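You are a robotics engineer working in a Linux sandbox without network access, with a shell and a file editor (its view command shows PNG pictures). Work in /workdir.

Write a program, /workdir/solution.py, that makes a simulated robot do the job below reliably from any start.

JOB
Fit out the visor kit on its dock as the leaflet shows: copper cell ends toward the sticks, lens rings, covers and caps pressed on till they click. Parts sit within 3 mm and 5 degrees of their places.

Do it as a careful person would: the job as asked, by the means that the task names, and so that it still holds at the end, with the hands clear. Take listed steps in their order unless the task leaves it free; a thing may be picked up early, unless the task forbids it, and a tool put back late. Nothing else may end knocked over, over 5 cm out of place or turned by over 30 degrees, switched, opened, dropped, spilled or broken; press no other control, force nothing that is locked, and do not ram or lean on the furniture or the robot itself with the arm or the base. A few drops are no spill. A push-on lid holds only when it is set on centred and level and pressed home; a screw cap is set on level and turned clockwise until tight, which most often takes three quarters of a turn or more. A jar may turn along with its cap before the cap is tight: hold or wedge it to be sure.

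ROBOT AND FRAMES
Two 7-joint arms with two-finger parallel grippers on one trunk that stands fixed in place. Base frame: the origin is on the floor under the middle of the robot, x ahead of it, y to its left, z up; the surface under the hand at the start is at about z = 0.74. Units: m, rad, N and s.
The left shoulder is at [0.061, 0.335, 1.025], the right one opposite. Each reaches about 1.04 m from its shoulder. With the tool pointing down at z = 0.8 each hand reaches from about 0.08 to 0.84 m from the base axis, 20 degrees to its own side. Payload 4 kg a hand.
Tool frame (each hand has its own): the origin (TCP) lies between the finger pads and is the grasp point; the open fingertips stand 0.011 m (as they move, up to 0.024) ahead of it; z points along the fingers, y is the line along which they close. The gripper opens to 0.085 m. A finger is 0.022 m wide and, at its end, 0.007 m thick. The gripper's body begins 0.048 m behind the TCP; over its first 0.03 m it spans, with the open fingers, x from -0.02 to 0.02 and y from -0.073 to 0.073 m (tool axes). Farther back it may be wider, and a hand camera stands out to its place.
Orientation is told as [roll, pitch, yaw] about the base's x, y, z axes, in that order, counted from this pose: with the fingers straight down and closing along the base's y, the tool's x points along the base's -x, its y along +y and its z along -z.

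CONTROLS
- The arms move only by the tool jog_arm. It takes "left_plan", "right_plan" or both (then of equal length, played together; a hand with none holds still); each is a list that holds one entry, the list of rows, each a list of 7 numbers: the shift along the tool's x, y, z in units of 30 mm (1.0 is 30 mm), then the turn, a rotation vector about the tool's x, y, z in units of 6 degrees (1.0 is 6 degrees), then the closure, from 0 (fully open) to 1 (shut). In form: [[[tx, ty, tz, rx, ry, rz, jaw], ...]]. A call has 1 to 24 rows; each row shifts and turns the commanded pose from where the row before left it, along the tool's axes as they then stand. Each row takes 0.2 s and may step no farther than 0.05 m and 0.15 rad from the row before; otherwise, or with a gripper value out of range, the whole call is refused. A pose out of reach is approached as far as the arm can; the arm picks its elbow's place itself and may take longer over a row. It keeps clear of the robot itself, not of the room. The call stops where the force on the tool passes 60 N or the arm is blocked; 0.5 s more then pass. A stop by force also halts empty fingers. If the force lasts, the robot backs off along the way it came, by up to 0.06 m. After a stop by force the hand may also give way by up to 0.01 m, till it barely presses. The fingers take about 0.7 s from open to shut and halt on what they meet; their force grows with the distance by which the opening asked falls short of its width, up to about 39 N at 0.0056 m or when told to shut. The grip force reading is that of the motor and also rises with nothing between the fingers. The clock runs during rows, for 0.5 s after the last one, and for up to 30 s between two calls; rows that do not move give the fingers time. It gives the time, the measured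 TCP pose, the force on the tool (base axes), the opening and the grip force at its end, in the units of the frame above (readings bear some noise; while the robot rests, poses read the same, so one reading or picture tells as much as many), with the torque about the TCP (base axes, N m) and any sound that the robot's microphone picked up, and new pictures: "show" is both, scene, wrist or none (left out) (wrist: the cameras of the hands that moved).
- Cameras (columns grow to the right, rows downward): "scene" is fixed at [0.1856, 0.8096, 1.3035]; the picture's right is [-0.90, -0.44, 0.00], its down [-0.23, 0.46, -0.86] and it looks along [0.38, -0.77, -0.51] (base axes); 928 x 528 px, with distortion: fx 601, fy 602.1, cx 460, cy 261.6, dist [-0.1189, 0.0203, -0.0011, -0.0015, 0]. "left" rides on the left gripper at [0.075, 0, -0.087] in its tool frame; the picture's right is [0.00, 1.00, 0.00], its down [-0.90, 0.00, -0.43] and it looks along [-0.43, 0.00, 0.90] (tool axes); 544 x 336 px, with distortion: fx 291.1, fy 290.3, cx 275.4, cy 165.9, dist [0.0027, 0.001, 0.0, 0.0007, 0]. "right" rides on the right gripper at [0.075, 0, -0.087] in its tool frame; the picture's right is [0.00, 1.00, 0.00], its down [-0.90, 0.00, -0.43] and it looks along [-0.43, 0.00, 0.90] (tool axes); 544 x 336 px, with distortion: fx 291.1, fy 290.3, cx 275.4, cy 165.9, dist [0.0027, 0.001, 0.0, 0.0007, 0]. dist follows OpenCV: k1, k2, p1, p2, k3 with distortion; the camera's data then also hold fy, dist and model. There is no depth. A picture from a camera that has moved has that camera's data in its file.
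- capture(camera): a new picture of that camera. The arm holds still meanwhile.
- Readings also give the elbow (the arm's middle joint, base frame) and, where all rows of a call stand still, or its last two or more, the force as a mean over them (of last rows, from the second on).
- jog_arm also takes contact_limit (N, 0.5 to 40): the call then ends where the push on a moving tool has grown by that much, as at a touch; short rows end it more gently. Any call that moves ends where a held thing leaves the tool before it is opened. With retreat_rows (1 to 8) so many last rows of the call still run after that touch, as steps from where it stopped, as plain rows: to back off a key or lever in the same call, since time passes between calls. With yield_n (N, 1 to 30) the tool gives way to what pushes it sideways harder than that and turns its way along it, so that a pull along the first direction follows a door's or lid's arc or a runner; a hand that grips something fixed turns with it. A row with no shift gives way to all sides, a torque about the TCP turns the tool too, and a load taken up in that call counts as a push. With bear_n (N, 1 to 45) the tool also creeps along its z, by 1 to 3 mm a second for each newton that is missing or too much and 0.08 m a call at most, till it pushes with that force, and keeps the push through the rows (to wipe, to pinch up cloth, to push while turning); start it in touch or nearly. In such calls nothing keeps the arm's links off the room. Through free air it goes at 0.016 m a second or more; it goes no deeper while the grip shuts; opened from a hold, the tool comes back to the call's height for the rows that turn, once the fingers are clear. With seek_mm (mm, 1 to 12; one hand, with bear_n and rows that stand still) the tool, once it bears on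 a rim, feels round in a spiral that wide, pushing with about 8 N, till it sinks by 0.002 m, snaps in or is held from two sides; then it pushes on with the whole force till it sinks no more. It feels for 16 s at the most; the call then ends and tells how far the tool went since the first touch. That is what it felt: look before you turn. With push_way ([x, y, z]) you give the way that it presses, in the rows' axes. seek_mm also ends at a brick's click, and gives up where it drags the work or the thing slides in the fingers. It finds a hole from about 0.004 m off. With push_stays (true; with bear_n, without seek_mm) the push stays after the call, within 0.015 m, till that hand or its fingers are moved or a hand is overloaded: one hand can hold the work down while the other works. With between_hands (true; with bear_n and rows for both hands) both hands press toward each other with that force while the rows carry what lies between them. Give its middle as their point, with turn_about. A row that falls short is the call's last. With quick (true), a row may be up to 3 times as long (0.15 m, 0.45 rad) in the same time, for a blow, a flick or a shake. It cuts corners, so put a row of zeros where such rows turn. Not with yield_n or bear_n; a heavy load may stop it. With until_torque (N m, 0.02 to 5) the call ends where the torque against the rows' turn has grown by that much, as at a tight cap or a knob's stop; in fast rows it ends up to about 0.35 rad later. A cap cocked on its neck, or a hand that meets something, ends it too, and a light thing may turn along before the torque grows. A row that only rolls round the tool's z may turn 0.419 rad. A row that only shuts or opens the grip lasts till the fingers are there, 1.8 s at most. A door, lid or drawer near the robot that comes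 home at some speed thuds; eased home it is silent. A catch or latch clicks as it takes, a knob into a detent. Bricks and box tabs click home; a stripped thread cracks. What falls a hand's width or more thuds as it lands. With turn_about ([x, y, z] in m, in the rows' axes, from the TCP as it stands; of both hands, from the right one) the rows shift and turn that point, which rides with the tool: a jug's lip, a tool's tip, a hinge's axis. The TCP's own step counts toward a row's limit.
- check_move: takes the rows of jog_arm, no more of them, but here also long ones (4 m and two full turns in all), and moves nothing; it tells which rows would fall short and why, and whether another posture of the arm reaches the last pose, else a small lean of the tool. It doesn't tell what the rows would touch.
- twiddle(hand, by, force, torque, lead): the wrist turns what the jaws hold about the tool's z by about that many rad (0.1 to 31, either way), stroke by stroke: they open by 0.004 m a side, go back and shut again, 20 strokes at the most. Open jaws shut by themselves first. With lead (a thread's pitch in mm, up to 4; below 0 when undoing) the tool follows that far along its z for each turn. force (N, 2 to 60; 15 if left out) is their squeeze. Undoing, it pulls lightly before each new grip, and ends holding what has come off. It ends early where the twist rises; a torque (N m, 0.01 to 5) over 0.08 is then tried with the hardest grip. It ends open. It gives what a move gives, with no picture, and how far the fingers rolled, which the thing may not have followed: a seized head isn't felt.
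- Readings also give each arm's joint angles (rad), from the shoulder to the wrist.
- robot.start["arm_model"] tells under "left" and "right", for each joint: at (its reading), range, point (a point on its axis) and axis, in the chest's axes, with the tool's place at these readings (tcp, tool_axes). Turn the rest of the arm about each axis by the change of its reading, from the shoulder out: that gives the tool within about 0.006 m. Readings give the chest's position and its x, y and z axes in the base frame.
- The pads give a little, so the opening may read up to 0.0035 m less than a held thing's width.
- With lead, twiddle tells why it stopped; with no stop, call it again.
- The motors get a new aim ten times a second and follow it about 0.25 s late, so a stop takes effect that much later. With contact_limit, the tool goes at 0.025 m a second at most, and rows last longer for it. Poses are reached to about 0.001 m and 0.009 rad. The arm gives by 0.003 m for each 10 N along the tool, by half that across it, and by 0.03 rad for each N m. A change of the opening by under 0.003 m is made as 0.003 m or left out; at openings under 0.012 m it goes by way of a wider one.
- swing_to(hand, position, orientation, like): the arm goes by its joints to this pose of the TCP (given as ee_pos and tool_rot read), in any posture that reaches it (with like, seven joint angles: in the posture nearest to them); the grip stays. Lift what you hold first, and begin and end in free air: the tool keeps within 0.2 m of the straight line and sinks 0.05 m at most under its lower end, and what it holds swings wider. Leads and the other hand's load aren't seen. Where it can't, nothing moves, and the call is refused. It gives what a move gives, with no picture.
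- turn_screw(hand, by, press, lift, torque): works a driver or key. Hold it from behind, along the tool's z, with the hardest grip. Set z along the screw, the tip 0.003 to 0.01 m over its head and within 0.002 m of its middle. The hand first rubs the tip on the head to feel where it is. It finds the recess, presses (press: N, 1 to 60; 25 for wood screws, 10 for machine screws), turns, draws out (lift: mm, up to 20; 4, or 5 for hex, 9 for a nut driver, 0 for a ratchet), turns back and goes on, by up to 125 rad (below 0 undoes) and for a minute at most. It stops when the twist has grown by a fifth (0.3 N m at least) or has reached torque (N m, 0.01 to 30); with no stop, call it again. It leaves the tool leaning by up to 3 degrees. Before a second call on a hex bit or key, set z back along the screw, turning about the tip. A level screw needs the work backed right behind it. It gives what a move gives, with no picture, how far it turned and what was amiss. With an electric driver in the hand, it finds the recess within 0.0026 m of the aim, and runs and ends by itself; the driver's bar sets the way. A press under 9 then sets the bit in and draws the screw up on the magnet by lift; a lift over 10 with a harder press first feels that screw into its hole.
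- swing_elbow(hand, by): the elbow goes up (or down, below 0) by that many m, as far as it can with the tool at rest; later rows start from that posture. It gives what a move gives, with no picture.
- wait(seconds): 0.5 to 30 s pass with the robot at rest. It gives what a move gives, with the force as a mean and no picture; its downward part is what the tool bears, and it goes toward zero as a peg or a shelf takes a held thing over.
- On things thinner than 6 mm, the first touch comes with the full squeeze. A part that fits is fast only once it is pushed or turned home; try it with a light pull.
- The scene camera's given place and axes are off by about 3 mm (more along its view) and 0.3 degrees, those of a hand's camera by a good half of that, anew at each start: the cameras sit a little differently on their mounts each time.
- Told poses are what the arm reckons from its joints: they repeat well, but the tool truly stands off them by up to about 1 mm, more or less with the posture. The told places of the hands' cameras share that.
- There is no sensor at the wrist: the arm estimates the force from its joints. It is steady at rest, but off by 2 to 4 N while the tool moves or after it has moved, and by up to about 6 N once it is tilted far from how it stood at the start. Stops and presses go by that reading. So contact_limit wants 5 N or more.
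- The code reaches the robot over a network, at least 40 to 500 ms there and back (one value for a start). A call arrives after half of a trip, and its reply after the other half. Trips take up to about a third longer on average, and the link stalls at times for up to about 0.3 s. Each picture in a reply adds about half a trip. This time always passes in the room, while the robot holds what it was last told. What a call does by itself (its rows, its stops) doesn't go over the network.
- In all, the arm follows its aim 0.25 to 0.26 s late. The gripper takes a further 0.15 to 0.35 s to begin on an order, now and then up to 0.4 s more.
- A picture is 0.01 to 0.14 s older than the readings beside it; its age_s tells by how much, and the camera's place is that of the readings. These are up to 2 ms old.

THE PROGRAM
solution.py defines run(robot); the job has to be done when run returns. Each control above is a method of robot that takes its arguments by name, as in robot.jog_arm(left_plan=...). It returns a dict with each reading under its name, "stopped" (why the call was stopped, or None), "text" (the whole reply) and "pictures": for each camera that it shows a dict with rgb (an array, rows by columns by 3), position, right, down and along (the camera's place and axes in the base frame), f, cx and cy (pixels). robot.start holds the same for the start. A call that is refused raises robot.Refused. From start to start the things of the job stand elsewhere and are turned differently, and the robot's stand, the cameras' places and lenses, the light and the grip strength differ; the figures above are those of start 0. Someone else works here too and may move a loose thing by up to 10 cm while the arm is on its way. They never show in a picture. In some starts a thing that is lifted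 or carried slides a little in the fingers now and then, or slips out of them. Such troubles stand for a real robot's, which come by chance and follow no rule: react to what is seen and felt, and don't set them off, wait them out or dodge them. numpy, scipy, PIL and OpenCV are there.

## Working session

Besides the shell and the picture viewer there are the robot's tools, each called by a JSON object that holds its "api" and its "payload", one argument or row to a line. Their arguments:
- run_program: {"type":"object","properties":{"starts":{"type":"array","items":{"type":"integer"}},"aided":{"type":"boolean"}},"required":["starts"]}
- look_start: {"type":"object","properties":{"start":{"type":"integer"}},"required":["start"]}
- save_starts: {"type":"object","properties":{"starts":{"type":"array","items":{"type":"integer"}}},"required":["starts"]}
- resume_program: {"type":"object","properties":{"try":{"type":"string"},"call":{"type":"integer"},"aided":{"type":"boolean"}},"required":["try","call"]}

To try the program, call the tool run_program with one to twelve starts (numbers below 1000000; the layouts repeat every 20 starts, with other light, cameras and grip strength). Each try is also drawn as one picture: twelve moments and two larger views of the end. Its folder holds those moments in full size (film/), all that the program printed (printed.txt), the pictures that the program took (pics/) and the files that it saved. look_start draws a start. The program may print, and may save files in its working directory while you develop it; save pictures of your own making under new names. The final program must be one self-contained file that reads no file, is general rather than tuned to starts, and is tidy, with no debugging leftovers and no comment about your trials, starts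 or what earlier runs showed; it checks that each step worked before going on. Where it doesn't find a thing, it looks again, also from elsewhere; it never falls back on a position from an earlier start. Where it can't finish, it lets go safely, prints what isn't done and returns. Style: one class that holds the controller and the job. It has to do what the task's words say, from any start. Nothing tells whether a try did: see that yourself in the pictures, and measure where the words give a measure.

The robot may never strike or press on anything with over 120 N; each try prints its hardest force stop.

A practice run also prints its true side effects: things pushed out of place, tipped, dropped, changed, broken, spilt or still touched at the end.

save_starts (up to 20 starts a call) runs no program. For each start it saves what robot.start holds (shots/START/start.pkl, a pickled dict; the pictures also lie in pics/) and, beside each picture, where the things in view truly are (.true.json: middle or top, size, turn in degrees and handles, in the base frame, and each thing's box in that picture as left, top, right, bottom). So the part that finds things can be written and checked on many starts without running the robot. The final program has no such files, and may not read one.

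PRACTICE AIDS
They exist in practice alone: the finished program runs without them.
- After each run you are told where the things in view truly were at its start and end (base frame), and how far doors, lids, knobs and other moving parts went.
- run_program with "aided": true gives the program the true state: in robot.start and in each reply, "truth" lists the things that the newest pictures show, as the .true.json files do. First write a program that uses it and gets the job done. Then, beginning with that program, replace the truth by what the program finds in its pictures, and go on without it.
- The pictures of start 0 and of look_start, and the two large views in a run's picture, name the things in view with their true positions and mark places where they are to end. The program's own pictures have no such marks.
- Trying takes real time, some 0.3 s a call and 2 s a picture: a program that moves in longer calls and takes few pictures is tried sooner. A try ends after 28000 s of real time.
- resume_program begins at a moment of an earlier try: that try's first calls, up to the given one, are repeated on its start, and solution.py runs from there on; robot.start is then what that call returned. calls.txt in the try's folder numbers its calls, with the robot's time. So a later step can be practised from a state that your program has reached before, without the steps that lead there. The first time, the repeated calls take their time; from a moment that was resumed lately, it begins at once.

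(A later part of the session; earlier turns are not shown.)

```bash
cd /workdir && cat src/c_geo.py src/d_parts.py
```

```text
def unit(v):
    return v / np.maximum(np.linalg.norm(v, axis=-1, keepdims=True), 1e-12)


def turn(vector):
    return Rotation.from_rotvec(vector).as_matrix()


def turn_vector(matrix):
    return Rotation.from_matrix(matrix[:3, :3]).as_rotvec()


def frame(position=(0, 0, 0), axes=np.eye(3)):
    pose = np.eye(4)
    pose[:3, :3], pose[:3, 3] = axes[:3, :3], position
    return pose


def inverse(pose):
    return frame(-pose[:3, 3] @ pose[:3, :3], pose.T)


def carry(pose, points):
    return points @ pose[:3, :3].T + pose[:3, 3]


def outline(half_x, half_y, radius, spacing):
    """Evenly spaced points of a rounded rectangle, and their outward normals."""
    angles = np.radians(np.repeat(np.arange(4) * 90, 16) + np.tile(np.linspace(0, 90, 16), 4))
    normals = np.c_[np.cos(angles), np.sin(angles)]
    corners = np.repeat([(1, 1), (-1, 1), (-1, -1), (1, -1)], 16, axis=0)
    points = corners * (half_x - radius, half_y - radius) + radius * normals
    path = np.c_[points, normals][[*range(64), 0]]
    length = np.r_[0, np.cumsum(np.linalg.norm(np.diff(path[:, :2], axis=0), axis=1) + 1e-12)]
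    count = 4 * max(2, round(length[-1] / spacing / 4))
    at = (np.arange(count) + 0.5) * length[-1] / count
    even = np.stack([np.interp(at, length, column) for column in path.T], axis=1)
    return even[:, :2], unit(even[:, 2:]), points, angles


def side_distances(prisms, points):
    """Signed distance of points to each prism's outline, seen from above."""
    x, y, half_x, half_y, radius = prisms.T[1:6]
    dx = np.abs(points[..., :1] - x) - half_x + radius
    dy = np.abs(points[..., 1:2] - y) - half_y + radius
    return np.hypot(np.maximum(dx, 0), np.maximum(dy, 0)) + np.minimum(np.maximum(dx, dy), 0) - radius


def prism_distances(prisms, points):
    """Signed distance of points to each prism."""
    low, high, foot, head = prisms.T[6:]
    side = side_distances(prisms, points)
    under, over = low - points[..., 2:], points[..., 2:] - high
    end = np.maximum(under, over)
    box = np.hypot(np.maximum(side, 0), np.maximum(end, 0)) + np.minimum(np.maximum(side, end), 0)
    return np.maximum(box, (side + np.maximum(under + foot, over + head)) * 0.707)


def model_distance(model, points):
    """Signed distance of points, given in the model's frame, to its surface."""
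    each = prism_distances(model.body, points)
    distance = each[..., 0]
    for k in range(1, len(model.body)):
        solid = model.body[k, 0] == SOLID
        distance = np.minimum(distance, each[..., k]) if solid else np.maximum(distance, -each[..., k])
    return distance


def prism_edges(prism, spacing):
    """Points on a prism's edges, as rows of place, tangent, the two faces' normals, and sharp or not."""
    role, x, y, half_x, half_y, radius, low, high, foot, head = prism
    loops = [(head, high, 90, 45), (0, high - head, 45, 0)] if head else [(0, high, 90, 0)]
    if role != MARK:
        loops += [(0, low + foot, 0, -45), (foot, low, -45, -90)] if foot else [(0, low, 0, -90 * role)]
    for inset, z, *slopes in loops:
        grow = -inset * role
        flat, out, _, _ = outline(half_x + grow, half_y + grow, max(radius + grow, 0), spacing)
        ones = np.ones((len(flat), 1))
        faces = [np.c_[out * role * np.cos(s), ones * np.sin(s)] for s in np.radians(slopes)]
        sharp = abs(slopes[0] - slopes[1]) == 90
        yield np.c_[flat + (x, y), ones * z, -out[:, 1], out[:, 0], ones * 0, *faces, ones * sharp]
    if role == SOLID:
        _, _, flat, angles = outline(half_x, half_y, radius, spacing)
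        ones = np.ones((len(flat), 1))
        limits = angles[::16].repeat(16)
        turned = [np.clip(angles + d, limits, limits + np.pi / 2) for d in np.radians([-3, 3])]
        faces = [np.c_[np.cos(a), np.sin(a), ones * 0] for a in turned]
        for z in np.arange(low + foot + spacing / 2, high - head, spacing):
            yield np.c_[flat + (x, y), ones * z, ones * UP, *faces, ones * 0]


def build_model(rows):
    prisms = np.array([(row[0], *(np.array(row[2:]) * MM)) for row in rows])
    body = prisms[np.isin(prisms[:, 0], (SOLID, POCKET))]
    low, high = body[:, 6].min(), body[:, 7].max()
    pockets = body[:, 0] == POCKET
    body[pockets, 6] -= 5 * MM * (body[pockets, 6] <= low)
    body[pockets, 7] += 5 * MM * (body[pockets, 7] >= prisms[0, 7] - 0.5 * MM)
    body[pockets, 8:] = 0
    spacing = np.clip(prisms[0, 3:5].sum() / 22, 1.5 * MM, 5 * MM)
    spacing = max(spacing, prisms[0, 3] / 40)
    edges = np.vstack([loop for prism in prisms if prism[0] != PAINT for loop in prism_edges(prism, spacing)])
    return Record(prisms=prisms, body=body, colours=[row[1] for row in rows], edges=edges, middle=UP * (low + high) / 2,
                  half=np.r_[np.max(np.abs(body[:, 1:3]) + body[:, 3:5], axis=0), (high - low) / 2])


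MODELS = {kind: build_model(rows) for kind, rows in PRISMS.items()}


def distance_to(things, points, within=0.03):
    """Each point's distance to the nearest of the things, capped."""
    nearest = np.full(len(points), within)
    for thing in things:
        local = carry(inverse(thing.pose), points)
        near = (np.abs(local - thing.model.middle) < thing.model.half + within).all(axis=1)
        if near.any():
            nearest[near] = np.minimum(nearest[near], model_distance(thing.model, local[near]))
    return nearest


def fingertip(opening):
    """How far the fingertips stand ahead of the TCP."""
    return np.sqrt(0.0575 ** 2 - (opening / 2 - 0.0057) ** 2) - 0.0327


def finger_boxes(opening):
    """Both fingers as boxes in the tool frame, (low corner, high corner) each; the pads come first."""
    y, tip = opening / 2, fingertip(opening)
    return np.array([((-x, min(y * side, (y + out) * side), tip - top), (x, max(y * side, (y + out) * side), tip - end))
                     for x, out, top, end in ((0.011, 0.0066, 0.0375, 0), (0.0075, 0.013, 0.045, 0.007),
                                              (0.0135, 0.022, 0.045, 0.034), (0.0135, 0.032, 0.07, 0.041))
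                     for side in (1, -1)])


def wire_box(low, high, spacing):
    axes = [np.linspace(a, b, int(np.ceil((b - a) / spacing)) + 1) for a, b in zip(low, high)]
    points = np.stack(np.meshgrid(*axes), axis=-1).reshape(-1, 3)
    return points[((points == low) | (points == high)).sum(axis=1) >= 2]


@lru_cache(maxsize=None)
def hand_points(opening):
    """Points on the hand in the tool frame, and the room that each should be left."""
    boxes = finger_boxes(opening)
    rim = outline(0.011, 0.01875, 0.005, 0.004)[0] + (0, fingertip(opening) - 0.01875)
    pads = [np.insert(rim, 1, y, axis=1) for y in boxes[:2, :, 1].ravel()]
    links = [wire_box(*box, 0.006) for box in boxes[2:]]
    body = [wire_box(low, high, 0.012) for low, high in np.array([
        ((-20, -68, -100), (20, 68, -52)), ((58, -25, -122), (107, 25, -77)),
        ((-56, -38, -135), (58, 38, -75)), ((-45, -45, -300), (45, 45, -135))]) * MM]
    points = np.vstack(pads + links + body)
    return points, np.interp(points[:, 2], (-0.075, -0.04), (6 * MM, 0))


def wrist_of(tool):
    return tool[:3, 3] - WRIST_TO_TOOL * tool[:3, 2]


def arm_angles(hand, tool, slack=0.0):
    """The joint angles that give a tool pose with the elbow up; None if the arm would be strained or cramped."""
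    side, upper, lower = HANDS[hand], 0.4208, 0.3144
    x, y, z = wrist_of(tool) - SHOULDERS[hand]
    bend = np.arccos(np.clip((x * x + y * y + z * z - upper ** 2 - lower ** 2) / (2 * upper * lower), -1, 1))
    lean = np.arctan2(np.hypot(x, y), z) - np.arctan2(lower * np.sin(bend), upper + lower * np.cos(bend))
    heading = np.arctan2(y, x)
    ch, sh, cf, sf = np.cos(heading), np.sin(heading), np.cos(lean + bend), np.sin(lean + bend)
    wrist = np.array([[ch * cf, sh * cf, -sf], [-sh, ch, 0], [ch * sf, sh * sf, cf]]) @ tool[:3, :3] * (-1, -1, 1)
    angles = np.array([-side * heading, lean, 0, bend, side * np.arctan2(wrist[1, 2], wrist[0, 2]),
                       np.arccos(np.clip(wrist[2, 2], -1, 1)), side * np.arctan2(wrist[2, 1], -wrist[2, 0])])
    within = (angles + slack > (-2, -0.1, -1, 0.25, -1.9, 0.3, -2.75)) & (angles - slack < (2, 2, 1, 2.38, 1.9, 1.92, 2.75))
    return angles if within.all() and np.hypot(*wrist_of(tool)[:2]) > 0.3 - slack / 4 else None


def between(start, end, twist=None, stride=0.04):
    """Poses on the straight way from start to end, each within one row of the one before.

    twist tells roughly how far, and so which way round, the tool is to roll."""
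    change = start[:3, :3].T @ end[:3, :3]
    swing = unit(np.cross(UP, change[:, 2])) * np.arccos(np.clip(change[2, 2], -1, 1))
    roll = turn_vector(turn(-swing) @ change)[2]
    if twist is not None:
        roll += 2 * np.pi * round((twist - roll) / (2 * np.pi))
    shift = end[:3, 3] - start[:3, 3]
    count = int(max(np.linalg.norm(shift) / stride, np.hypot(roll, np.linalg.norm(swing)) / 0.135)) + 1
    return [frame(start[:3, 3] + t * shift, start[:3, :3] @ turn(swing * t) @ turn(UP * roll * t))
            for t in np.arange(1, count + 1) / count]


def shifted(pose, shift):
    return frame(pose[:3, 3] + shift, pose)


def tilt_of(axis):
    return np.arccos(np.clip(axis[2], -1, 1))


def way_out(tool):
    """The upward direction in which fingers leave a part without brushing it."""
    return unit(UP - tool[:3, 1] * tool[2, 1])


def is_near(pose, other):
    change = inverse(pose) @ other
    return np.linalg.norm(change[:3, 3]) < 0.03 and np.linalg.norm(turn_vector(change)) < 0.6


def project(view, points):
    """Pixel places of points of the base frame."""
    local = (points - view.pose[:3, 3]) @ view.pose[:3, :3]
    x, y = np.moveaxis(local[..., :2] / np.maximum(local[..., 2:], 0.01), -1, 0)
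    k1, k2, p1, p2 = view.dist[:4]
    r2 = x * x + y * y
    radial = 1 + k1 * np.minimum(r2, 2) + k2 * np.minimum(r2, 2) ** 2
    return np.stack([x * radial + 2 * p1 * x * y + p2 * (r2 + 2 * x * x),
                     y * radial + p1 * (r2 + 2 * y * y) + 2 * p2 * x * y], axis=-1) * view.focal + view.centre


def sample(image, pixels):
    grid = pixels.astype(np.float32)
    return cv2.remap(image, grid[..., 0], grid[..., 1], cv2.INTER_LINEAR, borderMode=cv2.BORDER_REPLICATE)


def in_sight(view, points, things, margin=1.2 * MM):
    """Which points are in the picture, and hidden neither by the fingers nor by the things."""
    pixels = project(view, points)
    seen = ((pixels > 4) & (pixels < np.array(view.image.shape[1::-1]) - 5)).all(axis=-1)
    eye = view.pose[:3, 3]
    if view.fingers is not None:
        to_tool = inverse(view.tool)
        start = carry(to_tool, eye)
        rays = (carry(to_tool, points) - start)[:, None, None]
        hits = (view.fingers + np.array([[-margin], [margin]]) - start) / np.where(rays == 0, 1e-9, rays)
        enter, leave = hits.min(axis=2).max(axis=2), hits.max(axis=2).min(axis=2)
        seen &= ~((enter < leave) & (enter < 1)).any(axis=1)
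    steps = np.geomspace(2 * MM, 0.13, 20)[:, None]
    rays = points[seen, None] + unit(eye - points[seen])[:, None] * steps
    seen[seen] = distance_to(things, rays.reshape(-1, 3), 0.0).reshape(-1, len(steps)).min(axis=1) > -0.25 * MM
    return seen


def visible_edges(view, model, pose, things=()):
    """The model's edge points that should show in the view."""
    edges = model.edges
    to_eye = carry(inverse(pose), view.pose[:3, 3]) - edges[:, :3]
    first, second = ((edges[:, k:k + 3] * to_eye).sum(axis=1) > 0 for k in (6, 9))
    edges = edges[(first != second) | (first & (edges[:, 12] > 0))]
    return edges[in_sight(view, carry(pose, edges[:, :3]), [Record(model=model, pose=pose), *things, *view.load])]


def find_edges(view, points, tangents, reach):
    """Looks across each projected edge: its pixel normal, the offset of the edge seen, its strength."""
    pixels = project(view, points)
    along = unit(project(view, points + 0.2 * MM * tangents) - pixels)
    across = along[:, ::-1] * (1, -1)
    offsets = np.arange(-2 * np.ceil(reach) - 3, 2 * np.ceil(reach) + 4) / 2
    line = pixels[:, None] + offsets[:, None] * across[:, None]
    profile = sum(sample(view.image, line + k * along[:, None]) for k in (-1.2, 0, 1.2)) / 3
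    slope = np.linalg.norm(profile[:, 2:] - profile[:, :-2], axis=-1)
    before, here, after = slope[:, :-2], slope[:, 1:-1], slope[:, 2:]
    merit = np.sqrt(here) * ((here >= before) & (here > after)) * np.exp(-(offsets[2:-2] / reach) ** 2)
    best = np.arange(len(points)), merit.argmax(axis=1)
    shift = (after[best] - before[best]) / np.maximum(2 * here[best] - before[best] - after[best], 1e-6) / 4
    strength = np.clip(here[best] / (4 * view.noise + 0.03 * profile.mean(axis=(1, 2))) - 0.5, 0, 1) * (merit[best] > 0)
    return across, offsets[2:-2][best[1]] + np.clip(shift, -0.25, 0.25), strength


def edge_rows(view, pose, edges, reach, pivot):
    """How each edge's pixel offset answers to a shift and a turn about the pivot, the offsets, their weights."""
    points = carry(pose, edges[:, :3])
    across, offset, strength = find_edges(view, points, edges[:, 3:6] @ pose[:3, :3].T, reach)
    moved = project(view, points[:, None] + 0.1 * MM * np.eye(3)) - project(view, points)[:, None]
    by_shift = np.einsum("nkj,nj->nk", moved, across) / (0.1 * MM)
    return np.c_[by_shift, np.cross(points - pivot, by_shift)], offset, strength


def fit_pose(model, pose, views, spread, reaches=(6, 4, 3, 2, 1.5, 1.5), things=(), prior=None):
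    """Moves the model onto the edges seen. spread: how far it may shift and turn along the base axes.

    Returns the pose and the share of its edges that were found, each direction counting alike."""
    prior = pose if prior is None else prior
    stiffness = np.diag(1 / np.array(spread, float) ** 2)
    for count, reach in enumerate(reaches):
        if count % 2 == 0:
            shown = [(view, visible_edges(view, model, pose, things)) for view in views]
        pivot = carry(pose, model.middle)
        rows = [edge_rows(view, pose, edges, reach, pivot) for view, edges in shown if len(edges)]
        if not rows:
            return pose, 0.0
        jacobian, offset, strength = (np.concatenate(column) for column in zip(*rows))
        back = np.r_[carry(prior, model.middle) - pivot, turn_vector(prior[:3, :3] @ pose[:3, :3].T)]
        step = np.zeros(6)
        for scale in (reach, reach / 2, reach / 3):
            weight = strength / (1 + ((offset - jacobian @ step) / scale) ** 2) ** 2 / max(scale, 1) ** 2
            step = np.linalg.solve(jacobian.T * weight @ jacobian + stiffness,
                                   jacobian.T @ (weight * offset) + stiffness @ back)
        pose = frame(pivot + step[:3], turn(step[3:])) @ frame(-pivot) @ pose
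    found = strength * (np.abs(offset - jacobian @ step) < 0.9)
    ways = np.concatenate([np.abs(edges[:, 3:6]).argmax(axis=1) for _, edges in shown])
    shares = [found[ways == way].mean() for way in range(3) if np.mean(ways == way) > 0.12]
    return pose, np.prod(shares) ** (1 / len(shares))


def best_fit(fits):
    """The one of several pairs of pose and score that scores highest."""
    return max(fits, key=lambda fit: fit[1])


CAMERA_IN_TOOL = frame((0.075, 0, -0.0872), turn([0, -0.44472, 0]) @ turn([0, 0, np.pi / 2]))


def make_view(picture, opening=None, mount=CAMERA_IN_TOOL):
    """A picture with its camera; a hand's camera also with the tool's pose and the fingers."""
    raw = picture["rgb"].astype(np.float32)
    image = cv2.GaussianBlur(raw, (0, 0), 0.7)
    axes = Rotation.from_matrix(np.array([picture[k] for k in ("right", "down", "along")]).T).as_matrix()
    tool = frame(picture["position"], axes) @ inverse(CAMERA_IN_TOOL)
    red, green, blue = np.log(image + 4).transpose(2, 0, 1)
    light = np.log(image.mean(axis=2) + 4)
    return Record(image=image, pose=tool @ mount, tool=tool, load=[],
                  shades=np.dstack([red - green, blue - green, light - np.float32(np.percentile(light, 85))]),
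                  noise=0.6 * np.median(np.linalg.norm(np.diff(image, axis=1), axis=-1)),
                  focal=np.array([picture["f"], picture.get("fy", picture["f"])]),
                  centre=np.array([picture["cx"], picture["cy"]]), dist=picture.get("dist", np.zeros(5)),
                  fingers=None if opening is None else finger_boxes(opening))


def new_thing(name, pose=None):
    kind = name.split()[-1]
    return Record(name=name, kind=kind, model=MODELS[kind], pose=pose, seat=None, local=None,
                  handled=False, pressed=False, troubles=0)


def own_up(kind):
    """The part's own axis that points up once it is fitted."""
    return np.array([0.0, -1.0, 0.0]) if kind == "cell" else UP


def middle_of(thing, pose=None):
    return carry(thing.pose if pose is None else pose, thing.model.middle)


def spun(thing, pose, vector):
    """A pose turned about the thing's middle."""
    middle = middle_of(thing, pose)
    return frame(middle, turn(vector)) @ frame(-middle) @ pose


def lies_to_roll(part, pose):
    return part.kind in ROUND and abs(pose[2, 2]) < 0.707


def unrolled(part, pose):
    """A round part on its side, rolled about its axis till its y points down."""
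    if not lies_to_roll(part, pose):
        return pose
    across = unit(np.cross(pose[:3, 2], UP))
    return frame(pose[:3, 3], np.c_[across, np.cross(pose[:3, 2], across), pose[:3, 2]])


def resting_frame(part, pose):
    """The frame under the part's middle whose z is the part's axis nearest to the vertical."""
    k = np.abs(pose[2, :3]).argmax()
    up = np.eye(3)[k] * np.sign(pose[2, k])
    across = np.eye(3)[int(k == 0)]
    axes = np.c_[across, np.cross(up, across), up]
    return pose @ frame(part.model.middle - up * part.model.half[k], axes)


def is_upright(part):
    return (part.pose[:3, :3] @ own_up(part.kind))[2] > 0.707


def levelled(part, pose, floor):
    """The pose turned till the part stands level, and set on a floor of that height."""
    up = resting_frame(part, pose)[:3, 2]
    pose = spun(part, pose, unit(np.cross(up, UP)) * tilt_of(up))
    return shifted(pose, UP * (floor - resting_frame(part, pose)[2, 3]))


def fallen_grips(part, rest):
    """Where a part that isn't upright is gripped, in the form of GRIPS; rest is its resting frame."""
    points = carry(inverse(rest), part.model.edges[:, :3]) / MM
    is_round, rolls = part.kind in ROUND, lies_to_roll(part, part.pose)
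    floor = max(2, points[:, 2].max() / 2 - 8 if rolls else points[:, 2].max() - 18)
    for angle in range(0, 180, 15 if is_round and not rolls else 90):
        across, along = turn(UP * np.radians(angle)).T[:2]
        by_top_and_foot = abs(own_up(part.kind) @ rest[:3, :3] @ across) > 0.5
        length = np.ptp(points @ along)
        for aside in (0, -0.2, 0.2) if length > 60 else (0,):
            pinched = points[(np.abs(points @ along - aside * length) < 11) & (points[:, 2] > floor)] @ across
            if len(pinched) and 5 < np.ptp(pinched) < 75 and not (by_top_and_foot and is_round):
                x, y, _ = along * aside * length + across * (pinched.min() + pinched.max()) / 2
                dislike = 0.7 - np.ptp(pinched) / 100 + 2 * abs(aside) + 2 * by_top_and_foot
                yield from ((x, y, floor + lift, angle, np.ptp(pinched), dislike + lift / 4) for lift in (0, 2.5))


def grips_on(part):
    """Ways to hold the part as it lies: (dislike, the tool's pose in the part's frame, width)."""
    rest = inverse(part.pose) @ resting_frame(part, part.pose)
    sites, pitches = GRIPS[part.kind], (0, 10, 20, 30, 40)
    if not is_upright(part):
        sites, pitches = fallen_grips(part, rest), (0, 10, 20, 28, 34, 41, 49, 56)
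    for (x, y, floor, angle, width, dislike), flip, pitch in product(sites, (0, 180), {*pitches, *-np.array(pitches)}):
        lean = np.radians(pitch)
        axes = turn(UP * np.radians(angle + 90 + flip)) @ POINTING_DOWN @ turn([0, lean, 0])
        pinch = np.array([x, y, floor + 6 * abs(np.sin(lean)) + 6 * np.cos(lean) + 5]) * MM
        yield dislike, rest @ frame(pinch - axes[:, 2] * (fingertip(width * MM) - 0.011), axes), width * MM


def seated_poses(kind, place):
    """The poses, in its host's frame, that a part may take at a seat."""
    if kind == "cell":
        return [frame(np.array(place) * MM, turn([-np.pi / 2, 0, 0])) @ frame(-MODELS[kind].middle)]
    step = 15 if kind in ROUND else 180 if kind in ("cover", "pack") else 360
    return [frame(np.array(place) * MM, turn(UP * np.radians(angle))) for angle in range(0, 360, step)]


def seat_error(part, pose, seat):
    """How far a pose is from a seat: the shift in the host's frame, and the angle."""
    local = inverse(seat.host.pose) @ pose
    shift = middle_of(part, local) - middle_of(part, seat.poses[0])
    if part.kind in ROUND:
        return shift, np.arccos(np.clip(local[:3, 2] @ seat.poses[0][:3, 2], -1, 1))
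    return shift, min(np.linalg.norm(turn_vector(inverse(goal) @ local)) for goal in seat.poses)


def needs_pressing(seat):
    return seat.clicks or seat.name == "cell"


def lies_in(part, pose, seat):
    """Whether a part at that pose lies in the seat, so that at most a press is still needed."""
    shift, angle = seat_error(part, pose, seat)
    height, lean = (seat.depth, 10) if needs_pressing(seat) else (3 * MM, 5)
    return np.hypot(*shift[:2]) < 3 * MM and abs(shift[2]) < height and angle < np.radians(lean)
```

```bash
cd /workdir && cat src/e_find.py
```

```text
@lru_cache(maxsize=None)
def top_view(name, attitude):
    """A thing as it shows from above in an attitude: its points with their colours, and its outline."""
    model, axes = new_thing(name).model, turn(np.radians(attitude))
    half = np.abs(axes) @ model.half
    step = max(1.5 * MM, half[:2].max() / 36)
    x, y = (np.arange(-np.ceil(h / step) - 1, np.ceil(h / step) + 2) * step for h in half[:2])
    grid = np.stack(np.meshgrid(x, y, np.linspace(half[2], -half[2], 60), indexing="ij"), axis=-1)
    inside = model_distance(model, grid @ axes + model.middle) < 0
    covered = inside.any(axis=-1)
    tops = np.take_along_axis(grid, inside.argmax(axis=-1)[..., None, None], axis=2)[:, :, 0]
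    touched = prism_distances(model.prisms, tops[covered] @ axes + model.middle) < 1.2 * MM
    labels = np.array([name.split()[0] if colour == "tint" else colour for colour in model.colours])
    colours = labels[len(labels) - 1 - touched[:, ::-1].argmax(axis=1)]
    blurred = cv2.GaussianBlur(covered.astype(np.float32), (0, 0), 1, borderType=cv2.BORDER_CONSTANT)
    rim = covered & (cv2.erode(covered.astype(np.uint8), None) == 0)
    outward = unit(-np.stack(np.gradient(blurred), axis=-1)[rim])
    return Record(lying=frame(UP * half[2], axes) @ frame(-model.middle), size=half[:2].max(),
                  points=tops[covered] + UP * half[2], colours=colours, height=np.median(tops[covered, 2]) + half[2],
                  rim=tops[rim, :2] + outward * step / 2, outward=outward)


def likeness(shades, colour):
    middle, leeway = np.array(COLOURS[colour], np.float32)
    return 1 / (1 + (((shades - middle) / leeway) ** 2).sum(axis=-1) ** 2)


def floor_height(things, points, ceiling=np.inf):
    """The height of the highest level surface under each point and the ceiling."""
    height = np.full(points.shape[:-1], TABLE_TOP)
    for thing in (thing for thing in things if thing.pose[2, 2] > 0.9):
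        local = (points[..., :2] - thing.pose[:2, 3]) @ thing.pose[:2, :2]
        near = (np.abs(local) < thing.model.half[:2]).all(axis=-1)
        top = np.full(near.sum(), -1.0)
        for prism, inside in zip(thing.model.body, side_distances(thing.model.body, local[near]).T < 0):
            top[inside & (prism[7] >= top)] = prism[7] if prism[0] == SOLID else prism[6] if prism[6] > 0 else -1
        top += local[near] @ thing.pose[2, :2] + thing.pose[2, 3]
        height[near] = np.maximum(height[near], top * (top < ceiling))
    return height


def open_pixels(view, covers):
    """A mask of the picture without its border, the fingers, their load and the covering things."""
    mask = np.ones(view.image.shape[:2], np.uint8)
    blocks = [carry(view.tool, np.array(list(product(*box.T)))) for box in view.fingers]
    for points in blocks + [carry(load.pose, load.model.edges[:, :3]) for load in view.load]:
        cv2.fillConvexPoly(mask, cv2.convexHull(project(view, points).astype(np.int32)), 0)
    mask = cv2.erode(mask, np.ones((11, 11)), borderValue=0)
    for thing in covers:
        cv2.fillConvexPoly(mask, cv2.convexHull(project(view, carry(thing.pose, thing.model.edges[:, :3])).astype(np.int32)), 0)
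    return mask.astype(np.float32)


def evidence(views, points, colours, covers=()):
    """Maps over a grid of points: the contrast in four directions, then each colour's likeness."""
    total, weights = np.zeros((4 + len(colours), *points.shape[:2]), np.float32), np.full(points.shape[:2], 1e-3)
    for view in views:
        pixels = project(view, points)
        weight = sample(open_pixels(view, covers), pixels) * unit(view.pose[:3, 3] - points)[..., 2].clip(0) ** 4
        rows, columns = np.nonzero(weight)
        if not len(rows):
            continue
        window = np.s_[rows.min():rows.max() + 1, columns.min():columns.max() + 1]
        shades = sample(view.shades, pixels[window])
        maps = [np.linalg.norm(np.roll(shades, way, (0, 1)) - np.roll(shades, np.negative(way), (0, 1)), axis=-1)
                for way in ((1, 0), (1, 1), (0, 1), (-1, 1))]
        maps = [np.minimum(contrast / 0.3, 1) for contrast in maps] + [likeness(shades, colour) for colour in colours]
        total[:, *window] += weight[window] * maps
        weights[window] += weight[window]
    return (total / weights).astype(np.float32)


def spaced(rows, count):
    return rows[np.random.default_rng(0).permutation(len(rows))[:count]]


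def telling_colours(look):
    """The colours that cover enough of a top view to be seen, with their points and weights."""
    shares = {colour: np.mean(look.colours == colour) for colour in COLOURS}
    weights = {colour: share ** 0.5 for colour, share in shares.items() if share > 0.01}
    return [(colour, look.points[look.colours == colour], weight / sum(weights.values())) for colour, weight in weights.items()]


def table_grid(step):
    return np.stack(np.meshgrid(np.arange(0.2, 1.05, step), np.arange(-0.72, 0.72, step), TABLE_TOP, indexing="ij"), axis=-1)[:, :, 0]


def likely_boards(views):
    """Poses in which the board's outline has much wood just inside it and little just outside."""
    step = 4 * MM
    grid, size = table_grid(step), 2 * MODELS["board"].half[:2] / step
    wood = evidence(views, grid + UP * 9 * MM, ["wood"])[4] ** 2
    peaks = []
    for angle in np.arange(-12, 12, 0.6):
        kernel = np.zeros((231, 231), np.float32)
        for grow, value in ((6, -1), (0, 1), (-8, 0.1)):
            corners = cv2.boxPoints(((115, 115), tuple(size - 1 + grow), -angle))
            cv2.fillConvexPoly(kernel, np.rint(corners * 16).astype(int), value, shift=4)
        contrast = cv2.filter2D(wood, -1, kernel, borderType=cv2.BORDER_CONSTANT)
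        place = grid.reshape(-1, 3)[contrast.argmax()]
        peaks.append((contrast.max(), frame(place, turn(UP * np.radians(angle - 90)))))
    return [pose for _, pose in sorted(peaks, key=lambda peak: -peak[0])[:10]]


def likely_poses(name, attitude, views, supports, covers, allowed, count):
    """The best matches of a top view on the supports, at points for which allowed holds: (score, pose) each."""
    look = top_view(name, attitude)
    step = np.clip(look.size / 14, 2 * MM, 5 * MM)
    border = int(1.5 * look.size / step) + 2
    grid = table_grid(step)
    grid[..., 2] = floor_height(supports, grid)
    tops = np.dstack([grid[..., :2], cv2.blur(grid[..., 2], (5, 5)) + look.height])
    patches = telling_colours(look)
    maps = evidence(views, tops, [colour for colour, _, _ in patches], covers)
    maps = np.pad(maps, ((0, 0), (border, border), (border, border)))
    promising = cv2.blur(maps[4:].max(axis=0), (border, border))[border:-border, border:-border] > 0.02
    rows, columns = np.nonzero(promising & allowed(grid))
    if not len(rows):
        return []
    top, left = rows.min(), columns.min()
    grid = grid[top:rows.max() + 1, left:columns.max() + 1]

    def mean_at(layers, places):
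        cells = np.rint(places / step).astype(int) + border + (top, left)
        return sum(maps[k, i:i + grid.shape[0], j:j + grid.shape[1]] for k, (i, j) in zip(layers, cells)) / len(cells)

    is_disc = new_thing(name).kind in ROUND and attitude != ON_SIDE
    samples = 30 + int(look.size / step)
    outward, rim = spaced(look.outward, samples), spaced(look.rim, samples)
    best, yaws = np.zeros(grid.shape[:2]), np.zeros(grid.shape[:2])
    for yaw in [0] if is_disc else np.arange(0, 2 * np.pi, min(1.3 * step / look.size, 0.3)):
        spin = turn(UP * yaw)[:2, :2].T
        ways = np.rint((np.arctan2(outward[:, 1], outward[:, 0]) + yaw) / (np.pi / 4)).astype(int) % 4
        colour = sum(weight * mean_at([4 + k] * samples, spaced(points, samples // 2)[:, :2] @ spin)
                     for k, (_, points, weight) in enumerate(patches))
        score = colour * (0.2 + 0.8 * mean_at(ways, rim @ spin))
        yaws[score > best] = yaw
        best = np.maximum(best, score)
    best *= allowed(grid)
    peaks = []
    for _ in range(count):
        cell = np.unravel_index(best.argmax(), best.shape)
        peaks.append((best[cell], frame(grid[cell], turn(UP * yaws[cell])) @ look.lying))
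        best[np.linalg.norm(grid - grid[cell], axis=-1) < 0.7 * look.size] = 0
    return peaks


def colour_match(thing, pose, views, others):
    """How well the pictures show the thing's colours where the pose puts them."""
    pose = unrolled(thing, pose)
    attitude = max((FLAT, OVER, ON_SIDE, ON_END, (90, 0, 0), (0, -90, 0)), key=lambda way: turn(np.radians(way))[2] @ pose[2, :3])
    look = top_view(thing.name, attitude)
    total = weights = 0.0
    for colour, points, weight in telling_colours(look):
        points = carry(pose @ inverse(look.lying), spaced(points, 40))
        shown = [(view, points[in_sight(view, points + UP * MM, others)]) for view in views]
        found = [likeness(sample(view.shades, project(view, seen)[None])[0], colour) for view, seen in shown if len(seen)]
        if sum(map(len, found)) > 4:
            total, weights = total + weight * np.log(np.concatenate(found).mean() + 0.01), weights + weight
    return np.exp(total / weights) if weights else 0.0


def spot_evidence(part, pose, views):
    """How clearly the part's dark spots show where the pose puts them; below zero if they are missing."""
    places, way = SPOTS[part.kind]
    spots = np.array(places) * MM
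    total = 0.0
    for view in views:
        middles, *sides = (carry(pose, spots + (0, y * MM, 0)) for y in (0, -5.5, 5.5))
        facing = way * pose[:3, 2] @ unit(view.pose[:3, 3] - middles[0])
        if facing > 0.3 and in_sight(view, middles, []).all():
            wobble = np.array(list(product((-1, 0, 1), repeat=2)))[:, None] * 1.2
            light = [sample(view.shades, project(view, points) + wobble)[..., 2] for points in (middles, *sides)]
            depth = (np.minimum(light[1], light[2]).mean(axis=0) - light[0]).mean(axis=1).max()
            total += facing * np.clip(depth - 0.12, -0.12, 0.12)
    return total


def right_way_round(part, pose, views):
    """The pose, or the pose turned end over end if the part's spots speak for that."""
    if part.kind not in SPOTS:
        return pose
    flipped = unrolled(part, spun(part, pose, pose[:3, 0] * np.pi))
    return flipped if spot_evidence(part, flipped, views) > spot_evidence(part, pose, views) + 0.02 else pose


def settle(part, pose, floor, nudge):
    """The pose in which the part rests at that place, with its weight nudged aside; floor gives heights."""
    free = np.outer(pose[:2, 2], pose[:2, 2]) if lies_to_roll(part, pose) else np.eye(2)
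    for _ in range(3):
        middle, points = middle_of(part, pose), carry(pose, part.model.edges[:, :3])
        faces = ConvexHull(np.c_[points[:, :2] - middle[:2], floor(points) - points[:, 2]]).equations
        faces = faces[faces[:, 2] >= min(0.6, faces[:, 2].max())]
        planes = -faces[:, (0, 1, 3)] / faces[:, 2:3]
        plane = planes[(planes @ (*free @ nudge, 1)).argmin()]
        along_x, along_y = free @ plane[:2]
        pose = shifted(spun(part, pose, [along_y, -along_x, 0]), UP * plane[2])
    return unrolled(part, pose)
```

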